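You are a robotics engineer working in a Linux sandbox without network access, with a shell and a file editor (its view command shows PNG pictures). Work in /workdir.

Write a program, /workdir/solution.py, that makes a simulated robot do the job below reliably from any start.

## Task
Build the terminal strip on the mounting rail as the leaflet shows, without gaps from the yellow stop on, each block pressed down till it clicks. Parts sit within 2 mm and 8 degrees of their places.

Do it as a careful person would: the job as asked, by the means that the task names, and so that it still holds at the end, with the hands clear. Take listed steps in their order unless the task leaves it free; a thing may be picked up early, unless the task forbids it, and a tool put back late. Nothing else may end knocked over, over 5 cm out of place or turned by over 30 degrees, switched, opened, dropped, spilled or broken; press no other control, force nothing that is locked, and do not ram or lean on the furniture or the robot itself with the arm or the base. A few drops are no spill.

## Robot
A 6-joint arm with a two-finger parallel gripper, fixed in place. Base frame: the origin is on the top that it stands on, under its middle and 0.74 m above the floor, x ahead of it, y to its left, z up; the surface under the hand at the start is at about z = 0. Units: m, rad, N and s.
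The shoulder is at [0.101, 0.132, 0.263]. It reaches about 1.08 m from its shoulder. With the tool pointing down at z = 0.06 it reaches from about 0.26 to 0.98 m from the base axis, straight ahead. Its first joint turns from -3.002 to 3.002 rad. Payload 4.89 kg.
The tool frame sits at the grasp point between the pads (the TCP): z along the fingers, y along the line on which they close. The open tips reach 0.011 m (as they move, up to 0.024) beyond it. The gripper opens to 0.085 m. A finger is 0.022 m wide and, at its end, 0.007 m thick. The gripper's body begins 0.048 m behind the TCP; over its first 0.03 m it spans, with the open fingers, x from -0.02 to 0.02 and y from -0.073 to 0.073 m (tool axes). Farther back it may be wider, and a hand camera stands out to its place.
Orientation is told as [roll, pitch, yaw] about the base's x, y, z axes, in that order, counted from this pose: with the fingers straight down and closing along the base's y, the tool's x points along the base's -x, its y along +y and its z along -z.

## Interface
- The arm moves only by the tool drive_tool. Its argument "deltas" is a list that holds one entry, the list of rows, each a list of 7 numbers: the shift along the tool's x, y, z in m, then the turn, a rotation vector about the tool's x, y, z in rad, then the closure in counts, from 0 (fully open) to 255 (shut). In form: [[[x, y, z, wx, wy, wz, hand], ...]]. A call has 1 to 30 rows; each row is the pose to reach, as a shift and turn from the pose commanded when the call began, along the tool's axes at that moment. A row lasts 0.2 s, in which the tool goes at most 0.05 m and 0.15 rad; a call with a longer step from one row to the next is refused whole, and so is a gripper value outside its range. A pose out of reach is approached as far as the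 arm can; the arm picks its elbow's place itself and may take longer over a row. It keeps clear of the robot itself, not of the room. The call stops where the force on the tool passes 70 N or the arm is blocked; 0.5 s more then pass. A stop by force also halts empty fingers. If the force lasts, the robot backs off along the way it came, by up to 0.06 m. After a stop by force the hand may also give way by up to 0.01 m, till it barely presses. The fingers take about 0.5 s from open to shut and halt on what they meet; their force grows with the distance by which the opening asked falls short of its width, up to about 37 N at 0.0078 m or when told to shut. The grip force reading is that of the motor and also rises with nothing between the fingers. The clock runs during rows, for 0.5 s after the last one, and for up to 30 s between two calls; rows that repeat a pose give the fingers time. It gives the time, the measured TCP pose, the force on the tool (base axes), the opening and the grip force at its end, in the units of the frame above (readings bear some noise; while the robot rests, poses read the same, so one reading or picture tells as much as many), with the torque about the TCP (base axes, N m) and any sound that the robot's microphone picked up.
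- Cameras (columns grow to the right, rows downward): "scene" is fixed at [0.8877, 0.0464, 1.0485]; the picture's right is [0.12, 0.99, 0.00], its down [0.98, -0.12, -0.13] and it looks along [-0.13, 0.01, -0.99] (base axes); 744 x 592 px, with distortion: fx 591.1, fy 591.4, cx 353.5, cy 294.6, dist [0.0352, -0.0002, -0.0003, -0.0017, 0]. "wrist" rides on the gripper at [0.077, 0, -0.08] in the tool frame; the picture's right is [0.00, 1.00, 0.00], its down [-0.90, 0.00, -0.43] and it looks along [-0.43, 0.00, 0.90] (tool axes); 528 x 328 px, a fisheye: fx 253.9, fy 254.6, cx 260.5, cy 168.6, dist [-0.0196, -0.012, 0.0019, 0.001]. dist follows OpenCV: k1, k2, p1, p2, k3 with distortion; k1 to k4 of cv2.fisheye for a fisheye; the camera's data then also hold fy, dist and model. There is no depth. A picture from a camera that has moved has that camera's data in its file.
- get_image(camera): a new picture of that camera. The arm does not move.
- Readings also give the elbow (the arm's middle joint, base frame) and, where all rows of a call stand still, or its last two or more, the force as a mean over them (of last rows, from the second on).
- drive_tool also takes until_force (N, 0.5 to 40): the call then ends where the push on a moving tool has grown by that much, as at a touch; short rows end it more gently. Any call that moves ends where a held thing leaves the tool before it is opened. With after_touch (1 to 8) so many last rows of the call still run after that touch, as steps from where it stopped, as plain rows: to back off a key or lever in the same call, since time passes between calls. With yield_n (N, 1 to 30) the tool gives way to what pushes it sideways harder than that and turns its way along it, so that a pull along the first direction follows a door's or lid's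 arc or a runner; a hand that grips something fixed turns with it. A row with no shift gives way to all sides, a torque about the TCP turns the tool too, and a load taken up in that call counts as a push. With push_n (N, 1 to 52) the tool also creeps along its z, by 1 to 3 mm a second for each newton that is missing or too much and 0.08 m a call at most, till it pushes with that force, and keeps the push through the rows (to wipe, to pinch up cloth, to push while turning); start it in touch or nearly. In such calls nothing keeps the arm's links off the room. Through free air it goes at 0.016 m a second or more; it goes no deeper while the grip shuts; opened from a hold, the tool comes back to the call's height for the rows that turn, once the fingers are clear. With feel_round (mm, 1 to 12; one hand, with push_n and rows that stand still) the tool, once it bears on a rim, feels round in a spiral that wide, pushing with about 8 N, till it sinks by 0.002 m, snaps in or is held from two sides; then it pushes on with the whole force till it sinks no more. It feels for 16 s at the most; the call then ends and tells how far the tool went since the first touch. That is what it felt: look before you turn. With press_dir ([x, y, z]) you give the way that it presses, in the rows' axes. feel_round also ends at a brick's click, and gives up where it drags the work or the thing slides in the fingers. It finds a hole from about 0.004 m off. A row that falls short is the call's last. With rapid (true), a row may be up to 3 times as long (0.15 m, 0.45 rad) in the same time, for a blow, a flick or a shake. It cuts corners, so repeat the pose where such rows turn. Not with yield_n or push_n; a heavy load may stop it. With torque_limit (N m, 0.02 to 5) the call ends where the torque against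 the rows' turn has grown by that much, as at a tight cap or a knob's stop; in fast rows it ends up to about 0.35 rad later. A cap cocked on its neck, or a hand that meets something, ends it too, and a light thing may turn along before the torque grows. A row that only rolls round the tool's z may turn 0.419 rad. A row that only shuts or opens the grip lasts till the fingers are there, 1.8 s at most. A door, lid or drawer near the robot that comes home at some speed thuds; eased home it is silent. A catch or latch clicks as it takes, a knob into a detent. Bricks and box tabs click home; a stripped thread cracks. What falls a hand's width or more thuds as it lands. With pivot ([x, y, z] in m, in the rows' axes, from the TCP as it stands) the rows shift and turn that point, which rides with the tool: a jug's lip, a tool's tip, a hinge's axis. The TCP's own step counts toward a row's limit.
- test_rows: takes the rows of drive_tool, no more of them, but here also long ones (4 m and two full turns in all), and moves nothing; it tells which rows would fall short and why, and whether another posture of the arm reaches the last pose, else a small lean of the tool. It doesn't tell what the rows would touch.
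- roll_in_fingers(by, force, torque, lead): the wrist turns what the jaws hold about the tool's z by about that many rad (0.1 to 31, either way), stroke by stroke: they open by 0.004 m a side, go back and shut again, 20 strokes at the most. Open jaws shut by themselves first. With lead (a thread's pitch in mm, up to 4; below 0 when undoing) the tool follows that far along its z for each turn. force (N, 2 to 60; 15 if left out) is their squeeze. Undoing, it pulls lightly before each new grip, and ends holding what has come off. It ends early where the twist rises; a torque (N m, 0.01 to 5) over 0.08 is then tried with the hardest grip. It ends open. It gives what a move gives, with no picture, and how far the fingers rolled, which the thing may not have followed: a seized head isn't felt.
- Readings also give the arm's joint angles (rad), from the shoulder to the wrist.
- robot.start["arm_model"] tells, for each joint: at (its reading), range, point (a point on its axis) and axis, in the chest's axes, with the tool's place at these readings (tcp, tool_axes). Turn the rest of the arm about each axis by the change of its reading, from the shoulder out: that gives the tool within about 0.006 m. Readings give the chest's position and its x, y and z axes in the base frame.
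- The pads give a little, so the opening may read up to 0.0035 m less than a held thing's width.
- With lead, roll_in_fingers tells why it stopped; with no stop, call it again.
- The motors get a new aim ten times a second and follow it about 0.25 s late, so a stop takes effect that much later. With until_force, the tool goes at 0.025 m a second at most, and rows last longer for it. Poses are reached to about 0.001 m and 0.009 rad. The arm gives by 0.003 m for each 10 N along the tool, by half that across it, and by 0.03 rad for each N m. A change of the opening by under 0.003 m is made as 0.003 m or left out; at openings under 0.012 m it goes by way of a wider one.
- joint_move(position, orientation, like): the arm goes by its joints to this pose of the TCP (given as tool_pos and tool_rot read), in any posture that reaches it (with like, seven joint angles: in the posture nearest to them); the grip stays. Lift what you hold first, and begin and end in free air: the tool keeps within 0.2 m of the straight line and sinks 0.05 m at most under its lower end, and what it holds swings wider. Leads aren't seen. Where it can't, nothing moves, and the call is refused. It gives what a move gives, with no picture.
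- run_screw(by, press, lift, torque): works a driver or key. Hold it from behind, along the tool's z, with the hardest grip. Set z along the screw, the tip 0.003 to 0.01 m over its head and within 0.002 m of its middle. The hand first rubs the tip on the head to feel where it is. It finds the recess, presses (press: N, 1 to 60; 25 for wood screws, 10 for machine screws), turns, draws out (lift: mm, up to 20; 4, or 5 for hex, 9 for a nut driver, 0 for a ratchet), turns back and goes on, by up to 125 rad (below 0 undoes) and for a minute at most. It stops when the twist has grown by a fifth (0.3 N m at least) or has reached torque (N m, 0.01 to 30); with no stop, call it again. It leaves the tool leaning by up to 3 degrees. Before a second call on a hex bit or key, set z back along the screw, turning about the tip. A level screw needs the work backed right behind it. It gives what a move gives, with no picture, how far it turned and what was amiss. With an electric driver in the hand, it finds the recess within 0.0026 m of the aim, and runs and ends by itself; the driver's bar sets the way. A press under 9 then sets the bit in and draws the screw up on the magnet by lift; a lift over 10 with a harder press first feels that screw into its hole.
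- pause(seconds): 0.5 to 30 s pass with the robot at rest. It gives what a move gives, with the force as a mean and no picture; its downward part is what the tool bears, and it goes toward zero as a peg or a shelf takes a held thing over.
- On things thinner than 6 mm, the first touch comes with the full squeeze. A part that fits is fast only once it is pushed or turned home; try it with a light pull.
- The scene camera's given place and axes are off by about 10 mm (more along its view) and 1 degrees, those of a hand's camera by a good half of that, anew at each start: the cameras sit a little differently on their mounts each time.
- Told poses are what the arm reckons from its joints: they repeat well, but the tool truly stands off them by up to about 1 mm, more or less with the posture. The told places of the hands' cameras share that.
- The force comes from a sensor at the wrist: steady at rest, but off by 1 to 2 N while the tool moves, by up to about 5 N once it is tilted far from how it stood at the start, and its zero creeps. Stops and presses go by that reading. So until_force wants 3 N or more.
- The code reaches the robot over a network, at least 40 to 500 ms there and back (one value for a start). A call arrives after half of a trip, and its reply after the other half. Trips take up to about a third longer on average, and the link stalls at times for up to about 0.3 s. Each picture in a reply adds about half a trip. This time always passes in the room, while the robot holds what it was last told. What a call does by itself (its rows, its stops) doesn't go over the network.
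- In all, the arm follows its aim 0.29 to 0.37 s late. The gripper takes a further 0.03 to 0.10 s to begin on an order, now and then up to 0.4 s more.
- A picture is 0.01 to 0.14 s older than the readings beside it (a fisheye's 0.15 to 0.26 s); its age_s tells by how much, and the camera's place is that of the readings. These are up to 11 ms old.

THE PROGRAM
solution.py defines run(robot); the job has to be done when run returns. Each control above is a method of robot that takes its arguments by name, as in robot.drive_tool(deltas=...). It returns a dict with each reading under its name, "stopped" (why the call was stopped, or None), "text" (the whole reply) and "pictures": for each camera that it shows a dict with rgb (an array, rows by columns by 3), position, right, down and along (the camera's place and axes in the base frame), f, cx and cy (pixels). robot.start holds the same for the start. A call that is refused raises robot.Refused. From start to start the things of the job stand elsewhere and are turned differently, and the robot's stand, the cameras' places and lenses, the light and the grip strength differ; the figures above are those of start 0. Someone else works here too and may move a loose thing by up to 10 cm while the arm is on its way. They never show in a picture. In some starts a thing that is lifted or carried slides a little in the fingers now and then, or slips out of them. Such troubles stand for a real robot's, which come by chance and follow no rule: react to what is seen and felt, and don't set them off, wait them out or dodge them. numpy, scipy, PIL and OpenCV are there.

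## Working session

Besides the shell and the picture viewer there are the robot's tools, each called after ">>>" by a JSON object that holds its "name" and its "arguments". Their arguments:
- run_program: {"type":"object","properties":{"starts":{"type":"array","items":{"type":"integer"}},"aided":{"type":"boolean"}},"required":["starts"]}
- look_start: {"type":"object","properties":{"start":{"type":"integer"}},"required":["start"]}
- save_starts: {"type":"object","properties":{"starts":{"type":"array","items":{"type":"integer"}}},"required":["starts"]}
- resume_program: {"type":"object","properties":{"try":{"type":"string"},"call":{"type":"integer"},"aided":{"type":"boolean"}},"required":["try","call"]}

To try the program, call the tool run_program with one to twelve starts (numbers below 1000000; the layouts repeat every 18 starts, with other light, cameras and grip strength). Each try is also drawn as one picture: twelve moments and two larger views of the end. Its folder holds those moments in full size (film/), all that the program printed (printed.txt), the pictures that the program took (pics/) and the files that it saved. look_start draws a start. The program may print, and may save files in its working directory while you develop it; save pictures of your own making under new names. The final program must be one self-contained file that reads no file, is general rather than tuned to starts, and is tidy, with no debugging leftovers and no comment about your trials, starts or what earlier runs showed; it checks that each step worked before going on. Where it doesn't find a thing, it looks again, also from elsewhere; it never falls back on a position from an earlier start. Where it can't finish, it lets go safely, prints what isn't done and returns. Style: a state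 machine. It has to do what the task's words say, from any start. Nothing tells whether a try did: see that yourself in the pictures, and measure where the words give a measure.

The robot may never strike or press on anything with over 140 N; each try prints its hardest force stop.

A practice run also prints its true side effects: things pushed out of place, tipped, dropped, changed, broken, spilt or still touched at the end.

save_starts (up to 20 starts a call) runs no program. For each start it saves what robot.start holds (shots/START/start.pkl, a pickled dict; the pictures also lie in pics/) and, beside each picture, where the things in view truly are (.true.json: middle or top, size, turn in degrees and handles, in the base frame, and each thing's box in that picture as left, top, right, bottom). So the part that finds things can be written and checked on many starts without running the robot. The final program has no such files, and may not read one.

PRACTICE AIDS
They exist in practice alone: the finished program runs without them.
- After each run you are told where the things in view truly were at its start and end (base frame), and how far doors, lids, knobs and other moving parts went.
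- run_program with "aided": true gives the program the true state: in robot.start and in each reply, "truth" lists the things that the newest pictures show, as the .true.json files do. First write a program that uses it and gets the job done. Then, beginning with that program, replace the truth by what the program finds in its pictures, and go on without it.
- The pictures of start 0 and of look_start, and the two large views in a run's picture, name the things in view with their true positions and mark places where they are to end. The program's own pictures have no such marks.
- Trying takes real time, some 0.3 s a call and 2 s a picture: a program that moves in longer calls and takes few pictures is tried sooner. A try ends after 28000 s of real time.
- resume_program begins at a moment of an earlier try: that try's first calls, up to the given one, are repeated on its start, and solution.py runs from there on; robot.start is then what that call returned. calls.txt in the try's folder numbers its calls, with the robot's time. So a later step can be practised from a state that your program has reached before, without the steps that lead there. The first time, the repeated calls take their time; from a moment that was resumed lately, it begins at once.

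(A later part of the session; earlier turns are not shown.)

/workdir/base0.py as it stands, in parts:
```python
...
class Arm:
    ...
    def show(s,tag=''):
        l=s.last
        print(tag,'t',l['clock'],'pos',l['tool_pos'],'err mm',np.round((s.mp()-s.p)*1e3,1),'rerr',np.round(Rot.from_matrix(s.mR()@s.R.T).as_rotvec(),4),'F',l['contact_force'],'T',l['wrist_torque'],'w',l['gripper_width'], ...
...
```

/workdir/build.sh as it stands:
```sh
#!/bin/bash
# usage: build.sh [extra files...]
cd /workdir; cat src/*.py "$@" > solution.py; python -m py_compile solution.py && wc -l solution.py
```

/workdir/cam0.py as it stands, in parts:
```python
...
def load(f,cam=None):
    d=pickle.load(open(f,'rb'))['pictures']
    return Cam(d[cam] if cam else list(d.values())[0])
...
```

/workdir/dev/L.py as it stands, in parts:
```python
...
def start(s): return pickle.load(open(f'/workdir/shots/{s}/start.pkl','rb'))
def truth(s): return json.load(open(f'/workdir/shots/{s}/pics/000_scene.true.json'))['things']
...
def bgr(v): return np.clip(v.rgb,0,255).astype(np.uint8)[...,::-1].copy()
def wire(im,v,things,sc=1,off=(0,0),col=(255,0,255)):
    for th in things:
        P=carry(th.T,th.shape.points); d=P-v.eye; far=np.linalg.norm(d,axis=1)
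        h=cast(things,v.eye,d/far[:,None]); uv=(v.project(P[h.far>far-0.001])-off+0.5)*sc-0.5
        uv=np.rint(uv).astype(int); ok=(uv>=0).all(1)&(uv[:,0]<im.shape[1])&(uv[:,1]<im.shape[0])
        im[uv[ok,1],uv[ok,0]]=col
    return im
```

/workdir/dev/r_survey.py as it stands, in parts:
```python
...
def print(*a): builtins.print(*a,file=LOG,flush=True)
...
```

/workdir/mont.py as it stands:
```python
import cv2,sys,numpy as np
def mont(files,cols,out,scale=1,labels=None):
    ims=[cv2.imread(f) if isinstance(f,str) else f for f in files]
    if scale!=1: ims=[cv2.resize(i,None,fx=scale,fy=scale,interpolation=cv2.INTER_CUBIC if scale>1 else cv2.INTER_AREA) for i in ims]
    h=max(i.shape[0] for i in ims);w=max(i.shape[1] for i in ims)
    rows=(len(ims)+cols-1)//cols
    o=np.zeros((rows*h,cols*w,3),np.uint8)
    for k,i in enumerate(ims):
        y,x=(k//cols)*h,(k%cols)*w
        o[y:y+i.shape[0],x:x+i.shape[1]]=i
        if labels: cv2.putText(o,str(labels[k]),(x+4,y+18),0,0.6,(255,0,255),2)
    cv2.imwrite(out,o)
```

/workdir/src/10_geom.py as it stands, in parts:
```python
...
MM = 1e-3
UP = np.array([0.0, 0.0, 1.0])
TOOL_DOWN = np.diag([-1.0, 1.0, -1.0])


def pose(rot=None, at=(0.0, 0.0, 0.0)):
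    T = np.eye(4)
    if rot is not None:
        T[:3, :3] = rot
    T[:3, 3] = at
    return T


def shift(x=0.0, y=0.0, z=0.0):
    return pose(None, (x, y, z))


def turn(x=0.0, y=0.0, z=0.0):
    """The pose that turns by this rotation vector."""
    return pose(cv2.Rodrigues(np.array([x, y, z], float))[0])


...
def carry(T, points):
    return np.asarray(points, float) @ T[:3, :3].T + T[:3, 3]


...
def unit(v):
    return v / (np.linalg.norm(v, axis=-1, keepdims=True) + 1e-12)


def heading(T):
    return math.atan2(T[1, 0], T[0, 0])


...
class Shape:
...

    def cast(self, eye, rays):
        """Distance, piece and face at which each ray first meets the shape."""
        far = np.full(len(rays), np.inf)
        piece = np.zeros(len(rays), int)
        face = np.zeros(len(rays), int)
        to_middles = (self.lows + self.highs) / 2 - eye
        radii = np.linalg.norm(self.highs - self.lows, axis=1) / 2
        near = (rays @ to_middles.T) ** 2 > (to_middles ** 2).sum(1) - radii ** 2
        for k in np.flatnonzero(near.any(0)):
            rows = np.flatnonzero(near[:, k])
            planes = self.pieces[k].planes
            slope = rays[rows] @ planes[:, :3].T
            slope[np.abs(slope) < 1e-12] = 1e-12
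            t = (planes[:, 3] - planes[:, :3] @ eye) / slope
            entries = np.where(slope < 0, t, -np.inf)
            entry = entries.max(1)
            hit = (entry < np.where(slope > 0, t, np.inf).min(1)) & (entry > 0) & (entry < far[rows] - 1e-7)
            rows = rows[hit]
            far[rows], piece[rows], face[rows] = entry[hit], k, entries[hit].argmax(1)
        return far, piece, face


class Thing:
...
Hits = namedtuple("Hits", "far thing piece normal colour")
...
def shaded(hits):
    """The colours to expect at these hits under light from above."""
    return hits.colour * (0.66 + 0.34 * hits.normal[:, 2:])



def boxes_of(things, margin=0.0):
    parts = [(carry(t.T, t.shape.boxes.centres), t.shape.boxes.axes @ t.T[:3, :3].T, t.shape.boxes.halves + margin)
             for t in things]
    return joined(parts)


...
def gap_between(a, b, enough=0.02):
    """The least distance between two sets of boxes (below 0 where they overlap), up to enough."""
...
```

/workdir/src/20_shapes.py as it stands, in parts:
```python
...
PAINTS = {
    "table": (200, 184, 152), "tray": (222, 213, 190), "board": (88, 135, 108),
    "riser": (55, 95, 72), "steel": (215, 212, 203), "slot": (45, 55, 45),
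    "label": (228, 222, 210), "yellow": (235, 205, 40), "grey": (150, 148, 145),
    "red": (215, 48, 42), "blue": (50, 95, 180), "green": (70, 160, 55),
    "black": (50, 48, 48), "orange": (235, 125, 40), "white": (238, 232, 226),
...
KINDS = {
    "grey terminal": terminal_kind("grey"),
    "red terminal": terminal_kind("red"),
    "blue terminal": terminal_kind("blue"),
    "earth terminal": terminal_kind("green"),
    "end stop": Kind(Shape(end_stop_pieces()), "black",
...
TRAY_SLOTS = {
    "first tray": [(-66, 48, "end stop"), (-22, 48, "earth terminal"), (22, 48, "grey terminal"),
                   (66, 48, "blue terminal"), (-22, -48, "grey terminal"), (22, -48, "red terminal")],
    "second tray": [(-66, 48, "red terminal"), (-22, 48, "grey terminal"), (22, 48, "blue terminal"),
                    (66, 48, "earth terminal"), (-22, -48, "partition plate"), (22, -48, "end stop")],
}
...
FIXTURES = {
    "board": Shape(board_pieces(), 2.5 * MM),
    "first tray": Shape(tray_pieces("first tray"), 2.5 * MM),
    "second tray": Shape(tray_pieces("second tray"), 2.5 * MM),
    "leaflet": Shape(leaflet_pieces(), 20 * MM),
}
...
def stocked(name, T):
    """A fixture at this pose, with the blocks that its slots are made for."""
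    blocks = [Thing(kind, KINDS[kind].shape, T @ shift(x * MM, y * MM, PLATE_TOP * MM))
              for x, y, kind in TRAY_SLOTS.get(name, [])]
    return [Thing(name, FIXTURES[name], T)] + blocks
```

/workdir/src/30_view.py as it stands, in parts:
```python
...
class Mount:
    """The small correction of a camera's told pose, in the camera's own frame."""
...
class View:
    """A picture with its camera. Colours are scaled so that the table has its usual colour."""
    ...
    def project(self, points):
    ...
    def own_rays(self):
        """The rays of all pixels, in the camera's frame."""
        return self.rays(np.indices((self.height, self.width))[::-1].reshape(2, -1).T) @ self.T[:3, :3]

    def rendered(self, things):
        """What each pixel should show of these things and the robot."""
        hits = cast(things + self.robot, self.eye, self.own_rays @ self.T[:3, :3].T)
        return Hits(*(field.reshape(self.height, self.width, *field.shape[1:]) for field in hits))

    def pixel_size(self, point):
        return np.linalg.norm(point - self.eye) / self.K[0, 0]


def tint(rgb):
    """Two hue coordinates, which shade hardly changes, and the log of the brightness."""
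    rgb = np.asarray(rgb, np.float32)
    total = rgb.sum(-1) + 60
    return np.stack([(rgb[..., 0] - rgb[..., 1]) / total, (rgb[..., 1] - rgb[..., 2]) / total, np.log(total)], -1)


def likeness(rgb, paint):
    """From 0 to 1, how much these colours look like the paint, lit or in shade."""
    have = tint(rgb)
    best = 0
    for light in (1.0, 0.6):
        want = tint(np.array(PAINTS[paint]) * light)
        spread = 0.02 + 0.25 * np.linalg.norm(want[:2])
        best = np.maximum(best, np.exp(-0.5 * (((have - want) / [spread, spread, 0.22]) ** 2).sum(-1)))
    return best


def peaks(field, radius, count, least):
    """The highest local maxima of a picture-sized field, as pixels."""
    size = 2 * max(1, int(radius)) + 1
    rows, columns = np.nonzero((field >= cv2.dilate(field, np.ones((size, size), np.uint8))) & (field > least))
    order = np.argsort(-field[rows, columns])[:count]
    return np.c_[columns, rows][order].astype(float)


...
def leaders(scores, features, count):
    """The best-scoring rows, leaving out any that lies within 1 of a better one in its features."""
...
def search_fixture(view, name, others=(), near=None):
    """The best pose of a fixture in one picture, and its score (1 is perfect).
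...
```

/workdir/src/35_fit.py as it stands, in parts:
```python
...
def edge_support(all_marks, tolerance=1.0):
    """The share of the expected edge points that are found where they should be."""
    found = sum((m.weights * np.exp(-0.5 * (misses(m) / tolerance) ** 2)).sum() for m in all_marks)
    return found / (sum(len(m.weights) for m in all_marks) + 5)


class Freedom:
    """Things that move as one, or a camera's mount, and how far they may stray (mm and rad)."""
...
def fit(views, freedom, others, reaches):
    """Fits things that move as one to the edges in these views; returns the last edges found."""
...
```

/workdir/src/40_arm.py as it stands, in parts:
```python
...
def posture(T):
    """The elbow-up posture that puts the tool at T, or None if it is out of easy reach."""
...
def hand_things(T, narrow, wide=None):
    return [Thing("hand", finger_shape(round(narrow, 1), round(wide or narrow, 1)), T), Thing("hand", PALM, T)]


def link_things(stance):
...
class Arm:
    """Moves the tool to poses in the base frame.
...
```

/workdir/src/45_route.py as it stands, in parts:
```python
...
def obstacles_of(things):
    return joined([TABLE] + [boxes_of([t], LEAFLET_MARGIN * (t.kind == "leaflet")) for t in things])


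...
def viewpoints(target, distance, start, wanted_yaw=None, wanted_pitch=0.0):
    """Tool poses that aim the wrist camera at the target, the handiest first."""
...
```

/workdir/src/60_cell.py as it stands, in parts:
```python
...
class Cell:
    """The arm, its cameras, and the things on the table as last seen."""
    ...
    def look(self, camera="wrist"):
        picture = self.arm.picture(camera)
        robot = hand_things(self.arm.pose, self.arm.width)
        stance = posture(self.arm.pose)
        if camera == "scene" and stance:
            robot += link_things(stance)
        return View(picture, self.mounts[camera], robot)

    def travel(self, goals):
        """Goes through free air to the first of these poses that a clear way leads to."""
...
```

```bash
cd /workdir; for d in runs/013_*; do echo $d $(grep -E "sight" $d/log.txt | awk '{print $NF}') '|' $(grep measure $d/log.txt | awk '{print $NF}'); grep "  board" $d/log.txt | tail -1; done
cat >> dev/L.py <<'EOF'
class Data:
    def __init__(s,path):
        d=pickle.load(open(path,'rb')); s.mounts={}
        for k,T in d['mounts'].items(): s.mounts[k]=Mount(); s.mounts[k].T=T
        s.fix={k:Thing(k,FIXTURES[k],T) for k,T in d['fix'].items()}; s.log=d['log']; s.views=[]; s.truth={}
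        for cam,r in s.log:
            robot=hand_things(r['pose'],r['width'])+(link_things(posture(r['pose'])) if cam=='scene' else [])
            s.views.append(View(r['pictures'][cam],s.mounts[cam],robot))
            for t in r.get('truth',[]): s.truth[(t['name'],round(t['centre'][0],2),round(t['centre'][1],2))]=t
        s.blocks=[b for n in TRAY_SLOTS for b in stocked(n,s.fix[n].T)[1:]]
        s.small=[t for t in s.truth.values() if 'jumper' in t['name'] or 'marker' in t['name']]
    def things(s): return list(s.fix.values())+s.blocks
KN={'jumper bridge':'jumper','white group marker':'white marker','yellow group marker':'yellow marker'}
def crop(v,p,r=40,sc=2,things=None):
    c=np.rint(v.project(np.array(p))).astype(int); im=cv2.copyMakeBorder(bgr(v),r,r,r,r,0); c=np.clip(c,0,[v.width,v.height])
    im=cv2.resize(im[c[1]:c[1]+2*r,c[0]:c[0]+2*r],None,fx=sc,fy=sc,interpolation=cv2.INTER_CUBIC)
    if things: wire(im,v,things,sc,c-r)
    return im
EOF
cd dev; python - <<'EOF'
from L import *
ims=[]
for s in (0,1,9,12,13,16,17,26):
    D=Data(f'../runs/013_start{s}/survey.pkl')
    for k,t in enumerate(D.small[:4]):
        for v in D.views[12+2*k:14+2*k]: ims.append(crop(v,t['centre'],36,2))
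mont(ims,8,'../v/a.png')
EOF
```

```text
runs/013_start0 0.72 0.77 0.81 0.7 | 0.89 0.89 0.9 0.79 0.85 0.95 0.8 0.83 0.8 0.81 0.81 0.97 0.92 0.9
  board [0.6798 0.0996 0.    ] 0.788586350412434 [-0.0028  0.0001 -0.0009] 0.6914107627817336
runs/013_start1 0.63 0.62 0.62 0.74 | 0.86 0.85 0.88 0.76 0.88 0.91 0.74 0.78 0.8 0.82 0.8 0.91 0.89 0.89
  board [ 0.524   0.3966 -0.0004] -2.355990066784349 [ 0.0063 -0.0026 -0.0002] 0.6291124919486362
runs/013_start12 0.8 0.73 0.74 0.72 | 0.88 0.87 0.92 0.82 0.89 0.93 0.79 0.84 0.85 0.86 0.85 0.95 0.91 0.91
  board [ 0.6503 -0.3096 -0.0005] -0.0006852269871588349 [ 0.0039 -0.001   0.0024] 0.6802184811253733
runs/013_start13 0.75 0.65 0.71 0.72 | 0.9 0.89 0.93 0.83 0.92 0.94 0.84 0.87 0.85 0.87 0.86 0.94 0.93 0.9
  board [ 0.4997 -0.3403 -0.0006] -3.139486702789664 [ 0.0008  0.0025 -0.0081] 0.7124289122341096
runs/013_start16 0.72 0.69 0.75 0.67 | 0.93 0.89 0.94 0.83 0.91 0.95 0.84 0.84 0.85 0.86 0.85 0.94 0.93 0.9
  board [ 0.5585  0.361  -0.0004] -2.353687207453524 [ 0.0085  0.0039 -0.0089] 0.7095863940571375
runs/013_start17 0.68 0.68 0.77 0.7 | 0.91 0.9 0.92 0.77 0.9 0.94 0.78 0.82 0.79 0.84 0.79 0.93 0.9 0.88
  board [ 0.6649 -0.1836 -0.0008] -0.7822278672717234 [-0.0052 -0.0033  0.0011] 0.6825416647115099
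runs/013_start20 0.75 0.75 0.81 0.66 | 0.91 0.89 0.92 0.79 0.92 0.96 0.79 0.85 0.83 0.86 0.85 0.98 0.92 0.92
  board [ 0.5002 -0.3398 -0.0005] -3.141181334824321 [ 0.0017 -0.0029  0.0034] 0.7071345803622394
runs/013_start21 0.79 0.69 0.73 0.71 | 0.91 0.9 0.94 0.81 0.89 0.96 0.85 0.84 0.81 0.87 0.84 0.95 0.87 0.86
  board [ 0.5235  0.3965 -0.0001] -2.355956072463151 [-0.0066  0.0023 -0.0017] 0.7259340324520555
runs/013_start26 0.82 0.71 0.82 0.72 | 0.89 0.89 0.93 0.84 0.91 0.96 0.83 0.76 0.79 0.78 0.8 0.97 0.9 0.88
  board [ 0.5585  0.3607 -0.0003] -2.355474902100501 [ 0.0076  0.0054 -0.0054] 0.7172987103954568
runs/013_start9 0.77 0.73 0.75 0.71 | 0.89 0.87 0.89 0.8 0.84 0.91 0.79 0.83 0.83 0.84 0.8 0.93 0.9 0.89
  board [ 0.5587  0.3609 -0.0001] -2.3574994699269487 [0.0072 0.0044 0.0059] 0.6686470927740089
```

View /workdir/v/a.png

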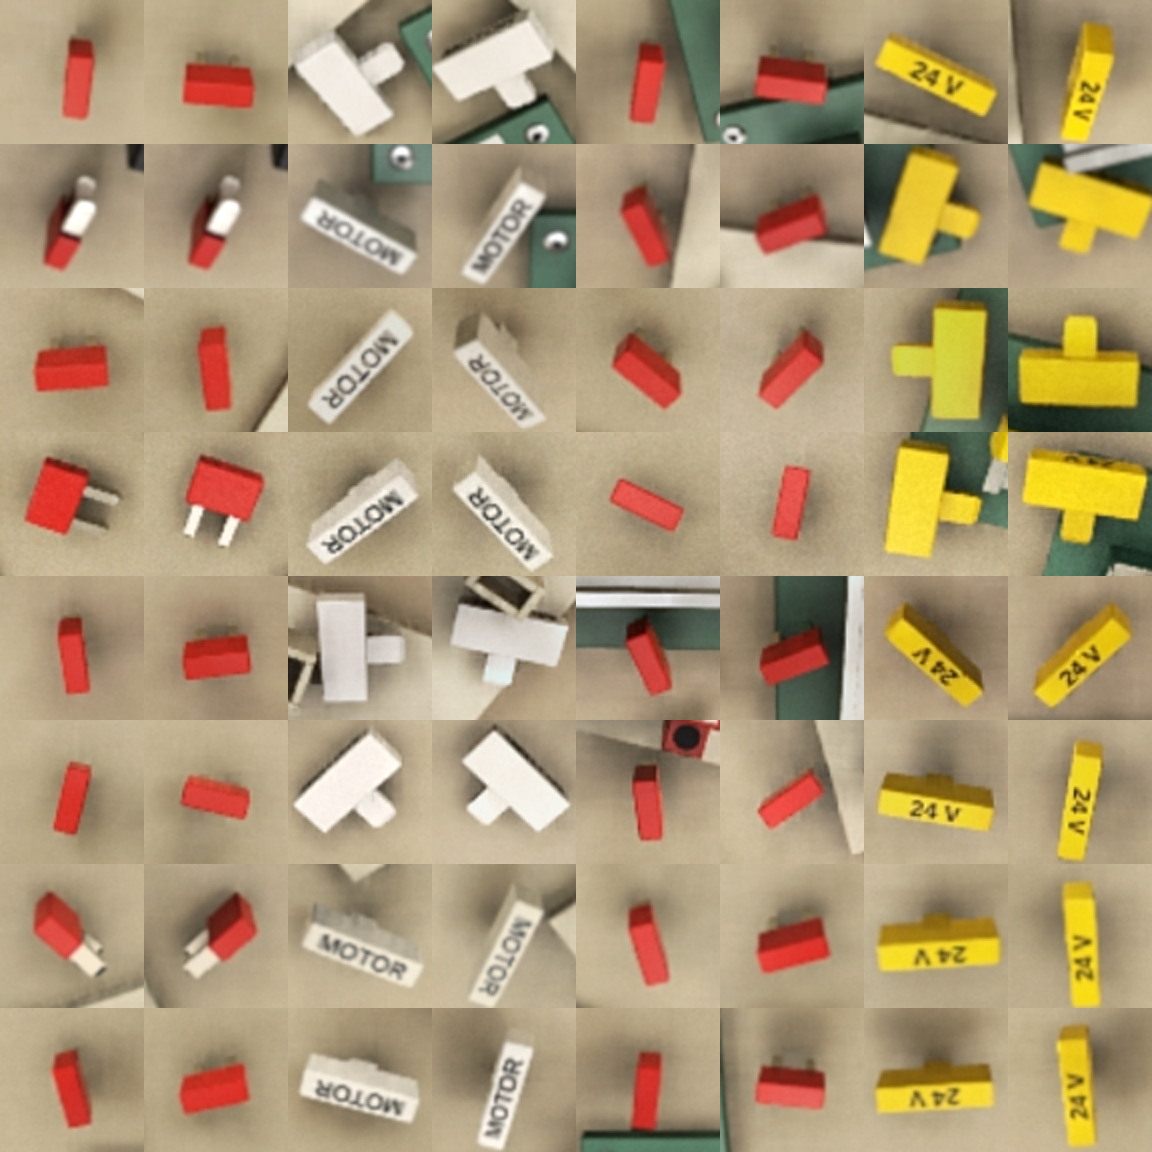

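```bash
cd /workdir; cat > dev/r_leaf.py <<'EOF'

import pickle
def run(robot):
    c=Cell(robot)
    c.fixtures={k:Thing(k,FIXTURES[k],np.array(T)) for k,T in FIX.items()}
    L=c.fixtures['leaflet'].T@turn(math.radians(60))
    for k,(u,v,d) in enumerate(((131,45,0.12),(-20,45,0.12),(-152,40,0.12),(145,125,0.13))):
        p=carry(L,(u*MM,v*MM,0))
        c.travel(T for T in viewpoints(p,d+0.03,c.arm.aim,heading(L)+np.pi/2,-0.52))
        cv2.imwrite(f'leaf{k}.png',np.clip(c.look().rgb,0,255).astype(np.uint8)[...,::-1])
EOF
python - <<'EOF'
import pickle
d=pickle.load(open('/workdir/runs/013_start13/survey.pkl','rb'))
open('/workdir/dev/r_leaf.py','a').write('FIX='+repr({k:v.tolist() for k,v in d['fix'].items()})+'\n')
EOF
./build.sh dev/r_leaf.py
```

```text
1134 solution.py
```

>>> {"name": "run_program", "arguments": {"starts": [13]}}

```text
start 13: the program ran to its end; ended at 12 s after 8 calls; force stops 0; side effects: none; picture: runs/014_start13/film.png
truly, at the start (base frame, m): jumper bridge middle [0.881, -0.265, 0.014], turned -52.0 degrees; white group marker middle [0.848, -0.445, 0.013], turned 114.0 degrees; jumper bridge middle [0.499, -0.375, 0.022], turned 113.0 degrees; yellow group marker middle [0.509, -0.427, 0.015], turned 135.0 degrees; end stop middle [0.807, -0.509, 0.03], turned 159.0 degrees; grey terminal middle [0.725, -0.478, 0.033], turned 159.0 degrees; grey terminal middle [0.8, -0.404, 0.033], turned 159.0 degrees; grey terminal middle [0.239, -0.476, 0.033], turned 146.0 degrees; earth terminal middle [0.766, -0.494, 0.033], turned 159.0 degrees; partition plate middle [0.293, -0.397, 0.037], turned 146.0 degrees; red terminal middle [0.759, -0.388, 0.033], turned 159.0 degrees; red terminal middle [0.276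, -0.501, 0.033], turned 146.0 degrees; blue terminal middle [0.684, -0.462, 0.033], turned 159.0 degrees; blue terminal middle [0.203, -0.451, 0.033], turned 146.0 degrees; earth terminal middle [0.167, -0.426, 0.033], turned 146.0 degrees; end stop middle [0.257, -0.372, 0.03], turned 146.0 degrees
truly, at the end (base frame, m): jumper bridge middle [0.881, -0.265, 0.014], turned -52.0 degrees; white group marker middle [0.848, -0.445, 0.013], turned 114.0 degrees; jumper bridge middle [0.499, -0.375, 0.022], turned 113.0 degrees; yellow group marker middle [0.509, -0.427, 0.015], turned 135.0 degrees; end stop middle [0.807, -0.509, 0.03], turned 159.0 degrees; grey terminal middle [0.725, -0.478, 0.033], turned 159.0 degrees; grey terminal middle [0.8, -0.404, 0.033], turned 159.0 degrees; grey terminal middle [0.239, -0.476, 0.033], turned 146.0 degrees; earth terminal middle [0.766, -0.494, 0.033], turned 159.0 degrees; partition plate middle [0.293, -0.397, 0.037], turned 146.0 degrees; red terminal middle [0.759, -0.388, 0.033], turned 159.0 degrees; red terminal middle [0.276, -0.501, 0.033], turned 146.0 degrees; blue terminal middle [0.684, -0.462, 0.033], turned 159.0 degrees; blue terminal middle [0.203, -0.451, 0.033], turned 146.0 degrees; earth terminal middle [0.167, -0.426, 0.033], turned 146.0 degrees; end stop middle [0.257, -0.372, 0.03], turned 146.0 degrees
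```

```bash
cd /workdir; python -c "
import cv2
from mont import mont
ims=[cv2.imread(f'runs/014_start13/leaf{k}.png')[70:270,130:400] for k in (0,1,2,3)]
mont(ims,2,'v/a.png',2)"
```

```text
(no output)
```

View /workdir/v/a.png

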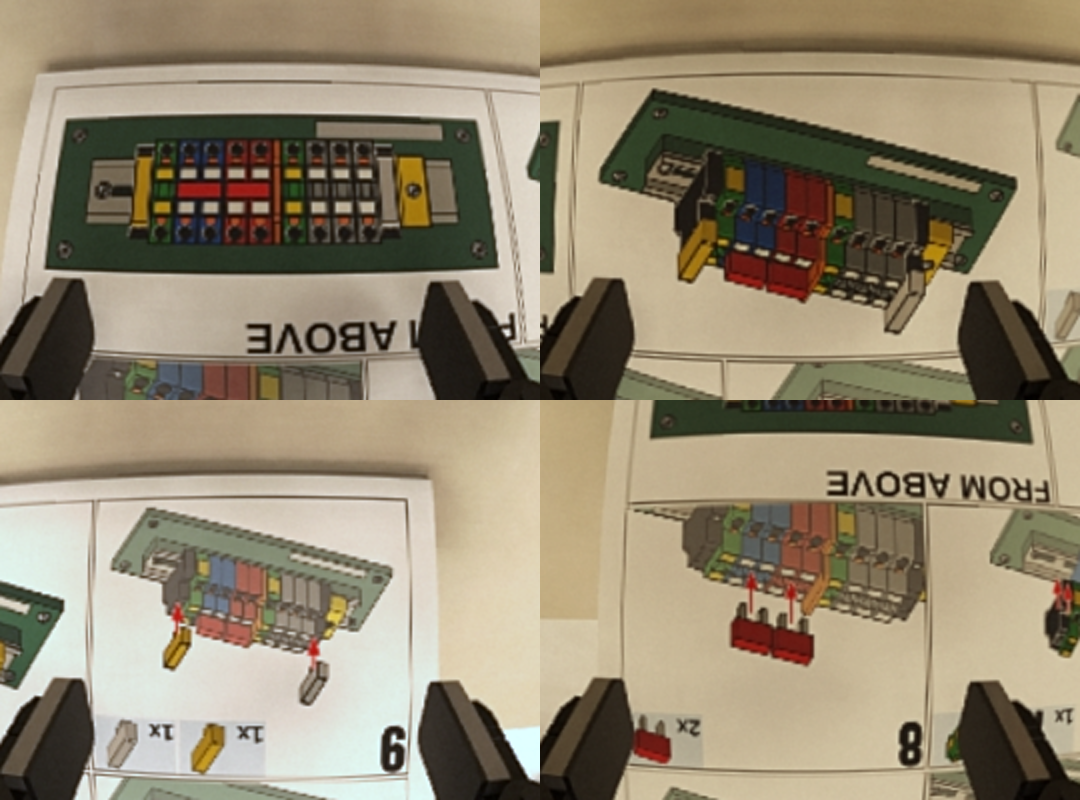

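```bash
cd /workdir/dev; python - <<'EOF'
from L import *
ims=[]
for s in range(36):
    d=start(s); a=Arm(type('R',(),dict(start=d)))
    v=View(d['pictures']['scene'],Mount(),hand_things(a.pose,85)+link_things(posture(a.pose))); r=[]
    for n in ('board','leaflet'):
        T,sc=search_fixture(v,n,r); r.append(Thing(n,FIXTURES[n],T))
    L=T@turn(math.radians(60))
    u,w=np.meshgrid(np.arange(55,205,0.85),np.arange(78,10,-0.85))
    px=v.project(carry(L,np.stack([u,w,0*u],-1)*MM)).astype(np.float32)
    ims.append(np.clip(cv2.remap(bgr(v),px,None,cv2.INTER_CUBIC)*1.3,0,255).astype(np.uint8))
mont(ims,6,'../v/a.png')
EOF
```

```text
(no output)
```

View /workdir/v/a.png

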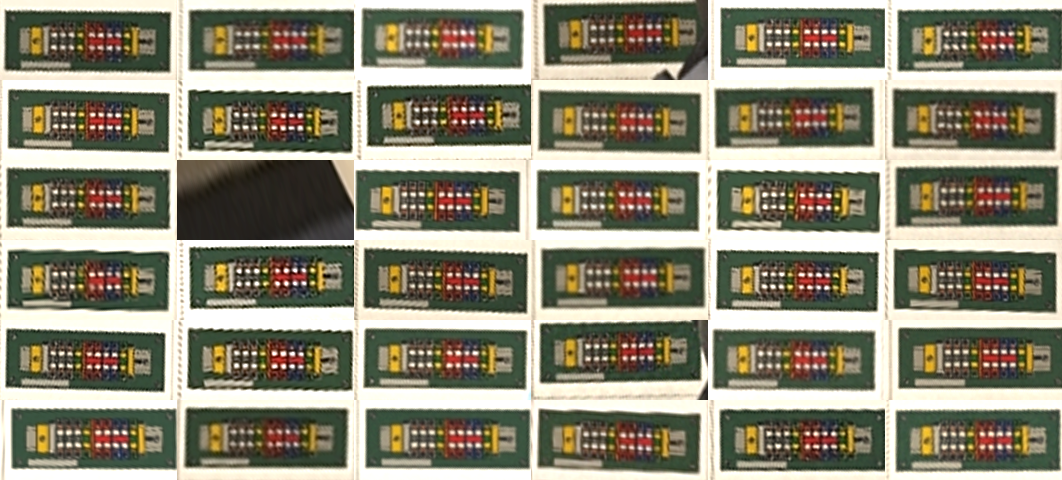

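```bash
cd /workdir/dev; cat > t_col.py <<'EOF'
from L import *
from collections import defaultdict
S=defaultdict(list); names={tuple(v):k for k,v in PAINTS.items()}
for s in (0,1,9,12,13,16,17,20,21,26):
    D=Data(f'../runs/013_start{s}/survey.pkl'); th=D.things()
    if s==0: print(D.small[0])
    for t in D.small:
        if t['tilt']<2:
            k=KN[t['name']]; sh=KINDS[k].shape
            th.append(Thing(k,sh,shift(*t['centre'])@turn(0,0,np.radians(t['yaw']))@shift(*-sh.middle)))
    for v in D.views[2:]:
        h=v.rendered(th); key=(h.thing+1)*1000+h.piece*10+(h.normal[...,2]>0.5)+(h.normal[...,0]>0)*2+(h.normal[...,1]>0)*4
        k=np.ones((5,5),np.uint8); kf=key.astype(np.float32); flat=(cv2.dilate(kf,k)==cv2.erode(kf,k))&v.valid&(h.far<0.3)
        T=tint(v.rgb)
        for c,n in names.items():
            m=flat&(h.colour==c).all(-1)
            if n=='white': m&=np.isin(h.thing,[i for i,t in enumerate(th) if 'marker' in t.kind])
            for top in (0,1):
                mm=m&((h.normal[...,2]>0.5)==top)
                if mm.sum()>15: S[n,top].append(np.r_[T[mm],][np.random.randint(mm.sum(),size=60)])
np.set_printoptions(precision=3)
for (n,top),x in sorted(S.items()):
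    x=np.vstack(x); q=np.percentile(x,[5,50,95],axis=0)
    print(f'{n:7s}',top,len(x)//60,'h1',q[:,0],'h2',q[:,1],'logB',q[:,2].round(2),'model',tint(PAINTS[n]))
EOF
python t_col.py
```

```text
{'name': 'jumper bridge', 'centre': [0.441, -0.195, 0.014], 'size': [0.022, 0.008, 0.028], 'yaw': 70.0, 'tilt': 0, 'foot_top_z': [0.0, 0.028]}
black   0 66 h1 [0.004 0.022 0.047] h2 [0.014 0.036 0.066] logB [4.73 4.94 5.25] model [0.01  0.    5.328]
black   1 65 h1 [-0.004  0.011  0.032] h2 [-0.01   0.008  0.028] logB [4.26 5.15 5.89] model [0.01  0.    5.328]
blue    0 108 h1 [-0.113 -0.087 -0.044] h2 [-0.206 -0.167 -0.101] logB [5.12 5.43 5.69] model [-0.117 -0.221  5.953]
blue    1 16 h1 [-0.116 -0.029  0.204] h2 [-0.197 -0.125  0.085] logB [5.72 6.01 6.29] model [-0.117 -0.221  5.953]
board   0 34 h1 [-0.085 -0.053 -0.016] h2 [0.073 0.088 0.111] logB [4.95 5.18 5.41] model [-0.12   0.069  5.969]
board   1 145 h1 [-0.103 -0.077 -0.011] h2 [0.032 0.057 0.076] logB [5.47 5.92 6.24] model [-0.12   0.069  5.969]
green   0 59 h1 [-0.255 -0.176  0.095] h2 [0.193 0.258 0.311] logB [5.04 5.41 5.99] model [-0.261  0.304  5.844]
green   1 4 h1 [-0.249 -0.158  0.229] h2 [0.116 0.207 0.279] logB [5.21 5.62 5.84] model [-0.261  0.304  5.844]
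grey    0 99 h1 [-0.001  0.02   0.05 ] h2 [0.004 0.039 0.056] logB [5.28 5.63 5.95] model [0.004 0.006 6.221]
grey    1 11 h1 [0.004 0.014 0.215] h2 [0.011 0.023 0.112] logB [5.79 6.1  6.36] model [0.004 0.006 6.221]
hand    0 180 h1 [0.001 0.022 0.041] h2 [0.009 0.037 0.062] logB [4.55 5.06 6.48] model [0.013 0.032 5.05 ]
hole    1 97 h1 [-0.114  0.012  0.068] h2 [-0.208  0.012  0.086] logB [4.62 5.17 5.47] model [0.014 0.    4.984]
ink     0 13 h1 [-0.093 -0.007  0.218] h2 [0.009 0.068 0.199] logB [5.09 5.44 6.21] model [-0.068  0.091  5.394]
ink     1 18 h1 [-0.1   -0.032  0.176] h2 [-0.024  0.066  0.165] logB [5.2  5.47 6.17] model [-0.068  0.091  5.394]
label   1 94 h1 [-0.     0.007  0.013] h2 [0.002 0.015 0.025] logB [6.12 6.49 6.68] model [0.008 0.017 6.579]
orange  0 28 h1 [0.183 0.282 0.31 ] h2 [0.108 0.175 0.208] logB [5.6  5.88 6.06] model [0.239 0.185 6.131]
orange  1 9 h1 [0.145 0.187 0.268] h2 [0.133 0.157 0.205] logB [5.96 6.23 6.28] model [0.239 0.185 6.131]
paper   0 9 h1 [0.008 0.013 0.026] h2 [0.017 0.025 0.056] logB [6.17 6.47 6.59] model [0.015 0.035 6.495]
paper   1 44 h1 [0.009 0.017 0.024] h2 [0.017 0.029 0.043] logB [6.08 6.47 6.61] model [0.015 0.035 6.495]
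print   0 4 h1 [-0.03  -0.012  0.021] h2 [0.021 0.048 0.056] logB [5.73 6.06 6.54] model [0.    0.052 6.184]
print   1 13 h1 [-0.026 -0.004  0.02 ] h2 [0.026 0.046 0.063] logB [5.91 6.16 6.56] model [0.    0.052 6.184]
red     0 136 h1 [0.251 0.382 0.457] h2 [0.027 0.038 0.051] logB [5.08 5.47 5.74] model [0.458 0.016 5.9  ]
red     1 90 h1 [0.251 0.386 0.485] h2 [0.011 0.022 0.039] logB [5.84 5.99 6.22] model [0.458 0.016 5.9  ]
riser   0 64 h1 [-0.13  -0.101 -0.064] h2 [0.062 0.078 0.094] logB [4.74 5.01 5.48] model [-0.142  0.082  5.642]
slot    1 94 h1 [-0.043 -0.028 -0.005] h2 [0.015 0.03  0.045] logB [5.11 5.36 5.63] model [-0.049  0.049  5.323]
steel   0 1 h1 [0.013 0.013 0.02 ] h2 [0.034 0.04  0.058] logB [5.67 5.81 5.96] model [0.004 0.013 6.537]
steel   1 135 h1 [-0.002  0.009  0.029] h2 [0.001 0.023 0.064] logB [5.9  6.48 6.74] model [0.004 0.013 6.537]
table   1 180 h1 [0.022 0.027 0.035] h2 [0.045 0.053 0.063] logB [6.22 6.39 6.48] model [0.027 0.054 6.39 ]
tray    0 134 h1 [0.024 0.033 0.047] h2 [0.058 0.07  0.083] logB [5.48 5.86 6.23] model [0.013 0.034 6.529]
tray    1 176 h1 [0.01  0.017 0.027] h2 [0.027 0.04  0.055] logB [6.06 6.47 6.63] model [0.013 0.034 6.529]
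white   0 48 h1 [0.012 0.02  0.031] h2 [0.025 0.043 0.058] logB [5.94 6.22 6.52] model [0.008 0.008 6.628]
white   1 48 h1 [0.002 0.008 0.013] h2 [0.004 0.016 0.026] logB [6.07 6.43 6.69] model [0.008 0.008 6.628]
yellow  0 131 h1 [0.069 0.092 0.116] h2 [0.228 0.3   0.377] logB [5.41 5.81 6.15] model [0.056 0.306 6.292]
yellow  1 139 h1 [0.01  0.042 0.063] h2 [0.081 0.294 0.369] logB [6.07 6.32 6.49] model [0.056 0.306 6.292]
```

```bash
cd /workdir; python - <<'EOF'
p='/workdir/src/10_geom.py'; s=open(p).read()
s=s.replace('''    """The colours to expect at these hits under light from above."""
    return hits.colour * (0.66 + 0.34 * hits.normal[:, 2:])
''','''    """The colours to expect at these hits under light from above."""
    return hits.colour * (SIDE_LIGHT + (1 - SIDE_LIGHT) * hits.normal[:, 2:])
''')
s=s.replace('''TOOL_DOWN = np.diag([-1.0, 1.0, -1.0])
''','''TOOL_DOWN = np.diag([-1.0, 1.0, -1.0])
SIDE_LIGHT = np.array([0.6, 0.57, 0.5])     # on upright faces, compared with level ones
''')
s=s.replace('''    def cast(self, eye, rays):
        """Distance, piece''','''    def inside(self, points):
        """Whether each point lies in each piece."""
        return (np.einsum("pfk,nk->npf", self.planes[..., :3], points) <= self.planes[..., 3] + 1e-9).all(2)

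    def cast(self, eye, rays):
        """Distance, piece''')
open(p,'w').write(s)
p='/workdir/src/30_view.py'; s=open(p).read()
a=s.index("def likeness("); b=s.index("def peaks(")
s=s[:a]+'''def mismatch(tints, colour):
    """How unlike the colour these tints are, lit or in shade, in squared spreads."""
    best = np.inf
    for light in (1.0, 0.65, SIDE_LIGHT, 0.65 * SIDE_LIGHT):
        want = tint(np.array(colour) * light)
        spread = 0.007 + 0.16 * np.linalg.norm(want[:2])
        best = np.minimum(best, (((tints - want) / np.array([spread, spread, 0.2], np.float32)) ** 2).sum(-1))
    return best


def likeness(rgb, paint):
    """From 0 to 1, how much these colours look like the paint."""
    return np.exp(-mismatch(tint(rgb), PAINTS[paint]) / 6)


'''+s[b:]
s=s.replace('''    def rendered(self, things):
        """What each pixel should show of these things and the robot."""
        hits = cast(things + self.robot, self.eye, self.own_rays @ self.T[:3, :3].T)
        return Hits(*(field.reshape(self.height, self.width, *field.shape[1:]) for field in hits))
''','''    def rendered(self, things, window=np.s_[:, :]):
        """What each pixel of the window should show of these things and the robot."""
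        rays = self.own_rays[window]
        hits = cast(things + self.robot, self.eye, rays.reshape(-1, 3) @ self.T[:3, :3].T)
        return Hits(*(field.reshape(*rays.shape[:2], *field.shape[1:]) for field in hits))
''').replace('''        return self.rays(np.indices((self.height, self.width))[::-1].reshape(2, -1).T) @ self.T[:3, :3]
''','''        pixels = np.indices((self.height, self.width))[::-1].reshape(2, -1).T
        return (self.rays(pixels) @ self.T[:3, :3]).reshape(self.height, self.width, 3)
''')
open(p,'w').write(s)
EOF
cat > src/37_parts.py <<'EOF'
# ---------------------------------------------------- finding the loose parts

SIGHT_LINES = unit(np.array([p for p in itertools.product(np.linspace(-1, 1, 7), repeat=3) if max(map(abs, p)) == 1]))
Skin = namedtuple("Skin", "points normals areas paints visible")


@functools.lru_cache(maxsize=None)
def skin_of(kind):
    """Patches that cover a part, and from which of the sight lines each can be seen."""
    shape = KINDS[kind].shape
    patches = []
    for k, axis, sign in itertools.product(range(len(shape.pieces)), range(3), (-1, 1)):
        low, high = shape.lows[k], shape.highs[k]
        counts = np.ceil((high - low) / (shape.radius / 7)).astype(int)
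        counts[axis] = 1
        cell = (high - low) / counts
        points = low + (np.indices(counts).reshape(3, -1).T + 0.5) * cell
        points[:, axis] = (high if sign > 0 else low)[axis]
        normal, area = sign * np.eye(3)[axis], np.prod(np.delete(cell, axis))
        bare = shape.inside(points)[:, k] & ~shape.inside(points + 2e-5 * normal).any(1) & (area > 2 * MM ** 2)
        patches += [(point, normal, area, shape.pieces[k].paint) for point in points[bare]]
    points, normals, areas, paints = map(np.array, zip(*patches))
    visible = [shape.cast(eye, unit(points - eye))[0] > np.linalg.norm(points - eye, axis=1) - 0.5 * MM
               for eye in shape.middle + SIGHT_LINES * 0.2]
    return Skin(points - shape.middle, normals, areas, paints, np.array(visible))


class Evidence:
    """How much a view's pixels speak for each paint, and against what the known things would show."""

    def __init__(self, view, known, centre=None, radius=None):
        self.view, self.corner, window = view, np.zeros(2, int), np.s_[:, :]
        if centre is not None:
            middle = np.array(view.index(view.project(centre)))[::-1]
            half = int(radius / view.pixel_size(centre))
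            self.corner = np.maximum(middle - half, 0)
            window = np.s_[self.corner[1]:middle[1] + half, self.corner[0]:middle[0] + half]
        self.tints = tint(cv2.GaussianBlur(view.rgb[window], (0, 0), 0.6))
        self.valid = view.valid[window]
        hits = view.rendered(known, window)
        self.far, self.thing = hits.far, hits.thing
        self.expected = np.full(self.valid.shape, 12.0, np.float32)
        for colour in PAINTS.values():
            there = cv2.dilate((hits.colour == colour).all(-1).astype(np.uint8), np.ones((3, 3), np.uint8)) > 0
            self.expected[there] = np.minimum(self.expected[there], mismatch(self.tints[there], colour))

    @functools.cache
    def of(self, paint):
        """From -1 to 1 for each pixel."""
        return np.tanh((self.expected - np.minimum(mismatch(self.tints, PAINTS[paint]), 12)) / 5) * self.valid

    def blurred(self, paint, blur):
        return cv2.GaussianBlur(self.of(paint).astype(np.float32), (0, 0), blur)

    def index(self, points):
        pixels = np.rint(self.view.project(points)).astype(int) - self.corner
        height, width = self.valid.shape
        return np.clip(pixels[..., 1], 0, height - 1), np.clip(pixels[..., 0], 0, width - 1)

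    def cover(self, kind, rots, middles, blur):
        """For each pose of the part: the evidence summed over the area that it shows, and that area."""
        skin = skin_of(kind)
        towards = np.einsum("nji,nj->ni", rots, unit(self.view.eye - middles))
        weights = np.maximum(towards @ skin.normals.T, 0) * skin.areas * skin.visible[(towards @ SIGHT_LINES.T).argmax(1)]
        n, k = np.nonzero(weights)
        points = middles[n] + np.einsum("nij,nj->ni", rots[n], skin.points[k])
        index = self.index(points)
        weights = weights[n, k] * (np.linalg.norm(points - self.view.eye, axis=1) < self.far[index] + 4 * MM)
        values = np.zeros(len(n))
        for paint in set(skin.paints):
            rows = (skin.paints == paint)[k]
            values[rows] = self.blurred(paint, blur / self.view.pixel_size(middles[0]))[index[0][rows], index[1][rows]]
        return np.bincount(n, weights * values, len(rots)), np.bincount(n, weights * self.valid[index], len(rots))


def all_attitudes():
    """Rotations that leave no way of lying or leaning far from one of them (half turns about z aside)."""
    ups = [p for p in itertools.product((0, 0.4, 1), (-1, -0.4, 0, 0.4, 1), (-1, -0.4, 0, 0.4, 1))
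           if max(map(abs, p)) == 1 and (p[0] > 0 or p[1] >= 0)]
    rights = [Rotation.align_vectors([UP], [unit(np.array(up))])[0] for up in ups]
    return np.array([(Rotation.from_rotvec(yaw * UP) * right).as_matrix()
                     for right in rights for yaw in np.radians(np.arange(0, 360, 15))])


Sighting = namedtuple("Sighting", "thing score fill support")


def best_poses(kind, evidences, rots, middles, freedom, count):
    """Climbs from these poses to those that the colours favour most, by random steps within the freedom."""
    random = np.random.default_rng(0)
    for blur, keep, share in ((2.5, 10 * count, 1), (2, 6 * count, 0.7), (1.5, 4 * count, 0.5), (1, 2 * count, 0.35),
                              (1, count, 0.25), (0.7, count, 0.15), (0.7, count, 0)):
        scores = sum(e.cover(kind, rots, middles, blur * MM)[0] for e in evidences)
        across = np.einsum("ni,nj->nij", rots[:, :, 0], rots[:, :, 0]).reshape(-1, 9)
        best = leaders(scores, np.c_[middles / 0.008, rots[:, :, 2] / 0.45, across / 0.6], keep)
        steps = random.normal(size=(240 * count // keep, len(best), 6)) * freedom.spread * share
        steps[0] = 0
        turns = Rotation.from_rotvec(steps[..., 3:].reshape(-1, 3) @ freedom.axes.T).as_matrix()
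        rots = turns @ np.tile(rots[best], (len(steps), 1, 1))
        middles = (middles[best] + steps[..., :3] @ freedom.axes.T).reshape(-1, 3)
    return [pose(rot, middle) @ shift(*-KINDS[kind].shape.middle) for rot, middle in zip(rots, middles[:len(best)])]


def judged(thing, evidences, known, shifts, turns, axes=None, reaches=(3, 2, 1.5)):
    """Fits the part to the edges, and tells how well colours and edges then bear it out."""
    marks = fit([e.view for e in evidences], Freedom([thing], shifts, turns, axes), known, reaches)
    total, area = np.sum([e.cover(thing.kind, thing.T[None, :3, :3], thing.middle[None], 0.5 * MM)
                          for e in evidences], axis=0)[:, 0]
    support = edge_support(marks)
    return Sighting(thing, max(total, 0) * (0.3 + support), total / (area + 1e-5), support)


def resting_rotation(rot):
    """The nearest rotation with one of the part's axes upright, and the angle to it."""
    axis = np.abs(rot[2]).argmax()
    right = Rotation.align_vectors([UP * np.sign(rot[2, axis])], [rot[:, axis]])[0]
    return right.as_matrix() @ rot, right.magnitude()


def locate_part(kind, views, known, near, within):
    """The best sighting of a part in any attitude near this point, from two or more views."""
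    shape, paint = KINDS[kind].shape, KINDS[kind].paint
    evidences = [Evidence(view, known, near, within + shape.radius + 0.01) for view in views]
    steps = np.arange(-within, within + MM, 2 * MM)
    grid = near + np.stack(np.meshgrid(steps, steps, steps), -1).reshape(-1, 3)
    grid = grid[grid[:, 2] > 0]
    blobs = [cv2.GaussianBlur(np.maximum(e.of(paint), 0).astype(np.float32), (0, 0),
                              0.4 * shape.radius / e.view.pixel_size(near))[e.index(grid)] for e in evidences]
    middle = grid[np.prod(np.array(blobs) + 0.02, axis=0).argmax()]
    rots = all_attitudes()
    poses = best_poses(kind, evidences, rots, np.tile(middle, (len(rots), 1)), Freedom([], 3.5, 0.2), 5)
    obstacles = obstacles_of(known)
    sightings = []
    for T in poses:
        free = judged(Thing(kind, shape, T), evidences, known, 3, 0.15)
        rot, lean = resting_rotation(free.thing.T[:3, :3])
        tries = [free]
        if lean < 0.3:
            level = Thing(kind, shape, pose(rot, free.thing.middle) @ shift(*-shape.middle))
            level = judged(level, evidences, known, 3, (0.002, 0.002, 0.1), reaches=(2, 1.5))
            tries.append(level._replace(score=1.06 * level.score))
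        for sighting in tries:
            adrift = abs(gap_between(boxes_of([sighting.thing]), obstacles))
            sightings.append(sighting._replace(score=sighting.score / (1 + (adrift / 0.005) ** 2)))
    return max(sightings, key=lambda s: s.score)
EOF
cat > dev/t_part.py <<'EOF'
from L import *
ims=[]
for s in map(int,sys.argv[1:]):
    D=Data(f'../runs/013_start{s}/survey.pkl'); th=D.things()
    for k,t in enumerate(D.small[:4]):
        t0=time.time(); vs=D.views[12+2*k:14+2*k]
        if len(vs)<2: continue
        g=locate_part(KN[t['name']],vs,th,np.array(t['centre'])+[0.005,-0.004,0.004],0.025)
        T=g.thing.T; dy=(np.degrees(heading(T))-t['yaw']+90)%180-90
        print(f"{s:2d} {g.thing.kind:13s} err {(g.thing.middle-t['centre'])*1e3} tilt {np.degrees(np.arccos(T[2,2])):.0f}/{t['tilt']} dyaw {dy:.0f} fill {g.fill:.2f} sup {g.support:.2f} {time.time()-t0:.1f}s")
        ims+=[crop(v,t['centre'],36,2,[g.thing]) for v in vs]
mont(ims,8,'../v/a.png')
EOF
cd dev; python t_part.py 0 1 9 12 13 16 17 20 21 26
```

```text
 0 jumper        err [ 1.67 -0.29 -1.43] tilt 0/0 dyaw 0 fill 0.81 sup 0.82 0.5s
 0 white marker  err [ 0.61  0.22 -0.76] tilt 90/88 dyaw -9 fill 0.68 sup 0.66 0.5s
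 0 jumper        err [-0.03  1.2  -0.69] tilt 0/0 dyaw 1 fill 0.81 sup 0.78 0.5s
 0 yellow marker err [ 0.38  1.14 -1.  ] tilt 0/0 dyaw 0 fill 0.91 sup 0.72 0.5s
 1 jumper        err [-12.64 -17.01  21.26] tilt 103/90 dyaw -39 fill 0.31 sup 0.50 0.4s
 1 white marker  err [-3.49 -0.02 -1.22] tilt 28/0 dyaw 0 fill 0.50 sup 0.46 0.4s
 1 jumper        err [ 0.21  0.41 -0.99] tilt 0/0 dyaw -1 fill 0.68 sup 0.66 0.5s
 1 yellow marker err [ 0.75  0.69 -2.13] tilt 90/90 dyaw 31 fill 0.94 sup 0.84 0.5s
 9 jumper        err [ 0.3  -0.25 -1.31] tilt 0/0 dyaw -1 fill 0.84 sup 0.81 0.5s
 9 white marker  err [-0.37  0.09 -0.74] tilt 0/0 dyaw 0 fill 0.27 sup 0.65 0.4s
 9 jumper        err [ 0.63  0.01 -0.69] tilt 0/0 dyaw 0 fill 0.68 sup 0.82 0.6s
 9 yellow marker err [ 0.29  0.21 -1.  ] tilt 90/90 dyaw -31 fill 0.96 sup 0.78 0.6s
12 jumper        err [ 0.94 -0.48 -1.55] tilt 90/90 dyaw -1 fill 0.69 sup 0.86 0.5s
12 white marker  err [ 5.89 -3.49 -0.82] tilt 47/0 dyaw -0 fill 0.63 sup 0.78 0.4s
12 jumper        err [ -2.37   2.59 -16.6 ] tilt 22/0 dyaw 2 fill 0.66 sup 0.72 0.4s
12 yellow marker err [ 0.04  0.57 -1.73] tilt 90/90 dyaw 38 fill 0.96 sup 0.86 0.5s
13 jumper        err [-0.24 -0.2  -0.86] tilt 0/0 dyaw -0 fill 0.84 sup 0.82 0.5s
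13 white marker  err [-0.22 -0.27 -1.89] tilt 90/90 dyaw -63 fill 0.48 sup 0.81 0.5s
13 jumper        err [-0.18  0.09 -0.57] tilt 0/0 dyaw 0 fill 0.76 sup 0.73 0.6s
13 yellow marker err [-0.24 -0.16 -1.09] tilt 0/0 dyaw 1 fill 0.88 sup 0.75 0.5s
16 jumper        err [ 0.19 -0.1   0.14] tilt 0/0 dyaw -0 fill 0.82 sup 0.83 0.4s
16 white marker  err [-0.46 -0.2  -1.5 ] tilt 90/90 dyaw -14 fill 0.77 sup 0.87 0.4s
16 jumper        err [ 0.44 -0.15 -0.33] tilt 0/0 dyaw -0 fill 0.85 sup 0.77 0.4s
16 yellow marker err [-0.21 -0.25 -0.12] tilt 0/0 dyaw 0 fill 0.90 sup 0.88 0.4s
17 jumper        err [ 0.53 -0.59 -0.3 ] tilt 90/90 dyaw -62 fill 0.51 sup 0.82 0.5s
17 white marker  err [-13.15   2.57   9.56] tilt 93/0 dyaw 54 fill -0.06 sup 0.21 0.3s
17 jumper        err [ 0.28 -0.14 -0.77] tilt 0/0 dyaw -1 fill 0.75 sup 0.77 0.5s
17 yellow marker err [-0.11 -0.37 -2.41] tilt 0/0 dyaw 0 fill 0.91 sup 0.82 0.4s
20 jumper        err [-0.37  0.09 -1.51] tilt 0/0 dyaw 0 fill 0.80 sup 0.68 0.5s
20 white marker  err [-0.05  0.1  -1.65] tilt 0/0 dyaw -0 fill 0.17 sup 0.72 0.4s
20 jumper        err [-0.09  0.1  -0.3 ] tilt 0/0 dyaw 0 fill 0.66 sup 0.89 0.5s
20 yellow marker err [ 0.11  0.47 -2.18] tilt 0/0 dyaw 0 fill 0.87 sup 0.82 0.5s
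21 jumper        err [-0.25  0.23 -0.87] tilt 0/0 dyaw -0 fill 0.84 sup 0.85 0.5s
21 white marker  err [ 0.27  0.69 -0.73] tilt 0/0 dyaw 0 fill 0.61 sup 0.72 0.5s
21 jumper        err [ 0.45  1.01 -1.01] tilt 0/0 dyaw 0 fill 0.81 sup 0.81 0.5s
21 yellow marker err [-0.04 -0.04 -1.28] tilt 0/0 dyaw -0 fill 0.88 sup 0.74 0.6s
26 jumper        err [-0.31 -0.13 -1.47] tilt 0/0 dyaw -0 fill 0.83 sup 0.70 0.5s
26 white marker  err [ 0.28  0.04 -1.47] tilt 0/0 dyaw -0 fill 0.39 sup 0.57 0.4s
26 jumper        err [ 0.28 -0.46 -0.57] tilt 0/0 dyaw -0 fill 0.75 sup 0.87 0.5s
26 yellow marker err [ 0.41 -0.05 -1.49] tilt 0/0 dyaw -1 fill 0.91 sup 0.89 0.4s
```

```bash
cd /workdir/dev; cat > t_ev.py <<'EOF'
from L import *
ims=[];ev=[]
for s in (1,9,17,20,13):
    D=Data(f'../runs/013_start{s}/survey.pkl'); th=D.things()
    for k,t in enumerate(D.small[:4]):
        if 'white' not in t['name']: continue
        for v in D.views[12+2*k:14+2*k]:
            e=Evidence(v,th); c=np.rint(v.project(np.array(t['centre']))).astype(int)
            f=lambda a:cv2.resize(a[c[1]-50:c[1]+50,c[0]-50:c[0]+50],(110,110))
            ims.append(f(bgr(v))); ev.append(f(cv2.cvtColor((127+127*e.of('white')).astype(np.uint8),8)))
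mont(ims+ev,10,'../v/a.png')
EOF
python t_ev.py
```

```text
(no output)
```

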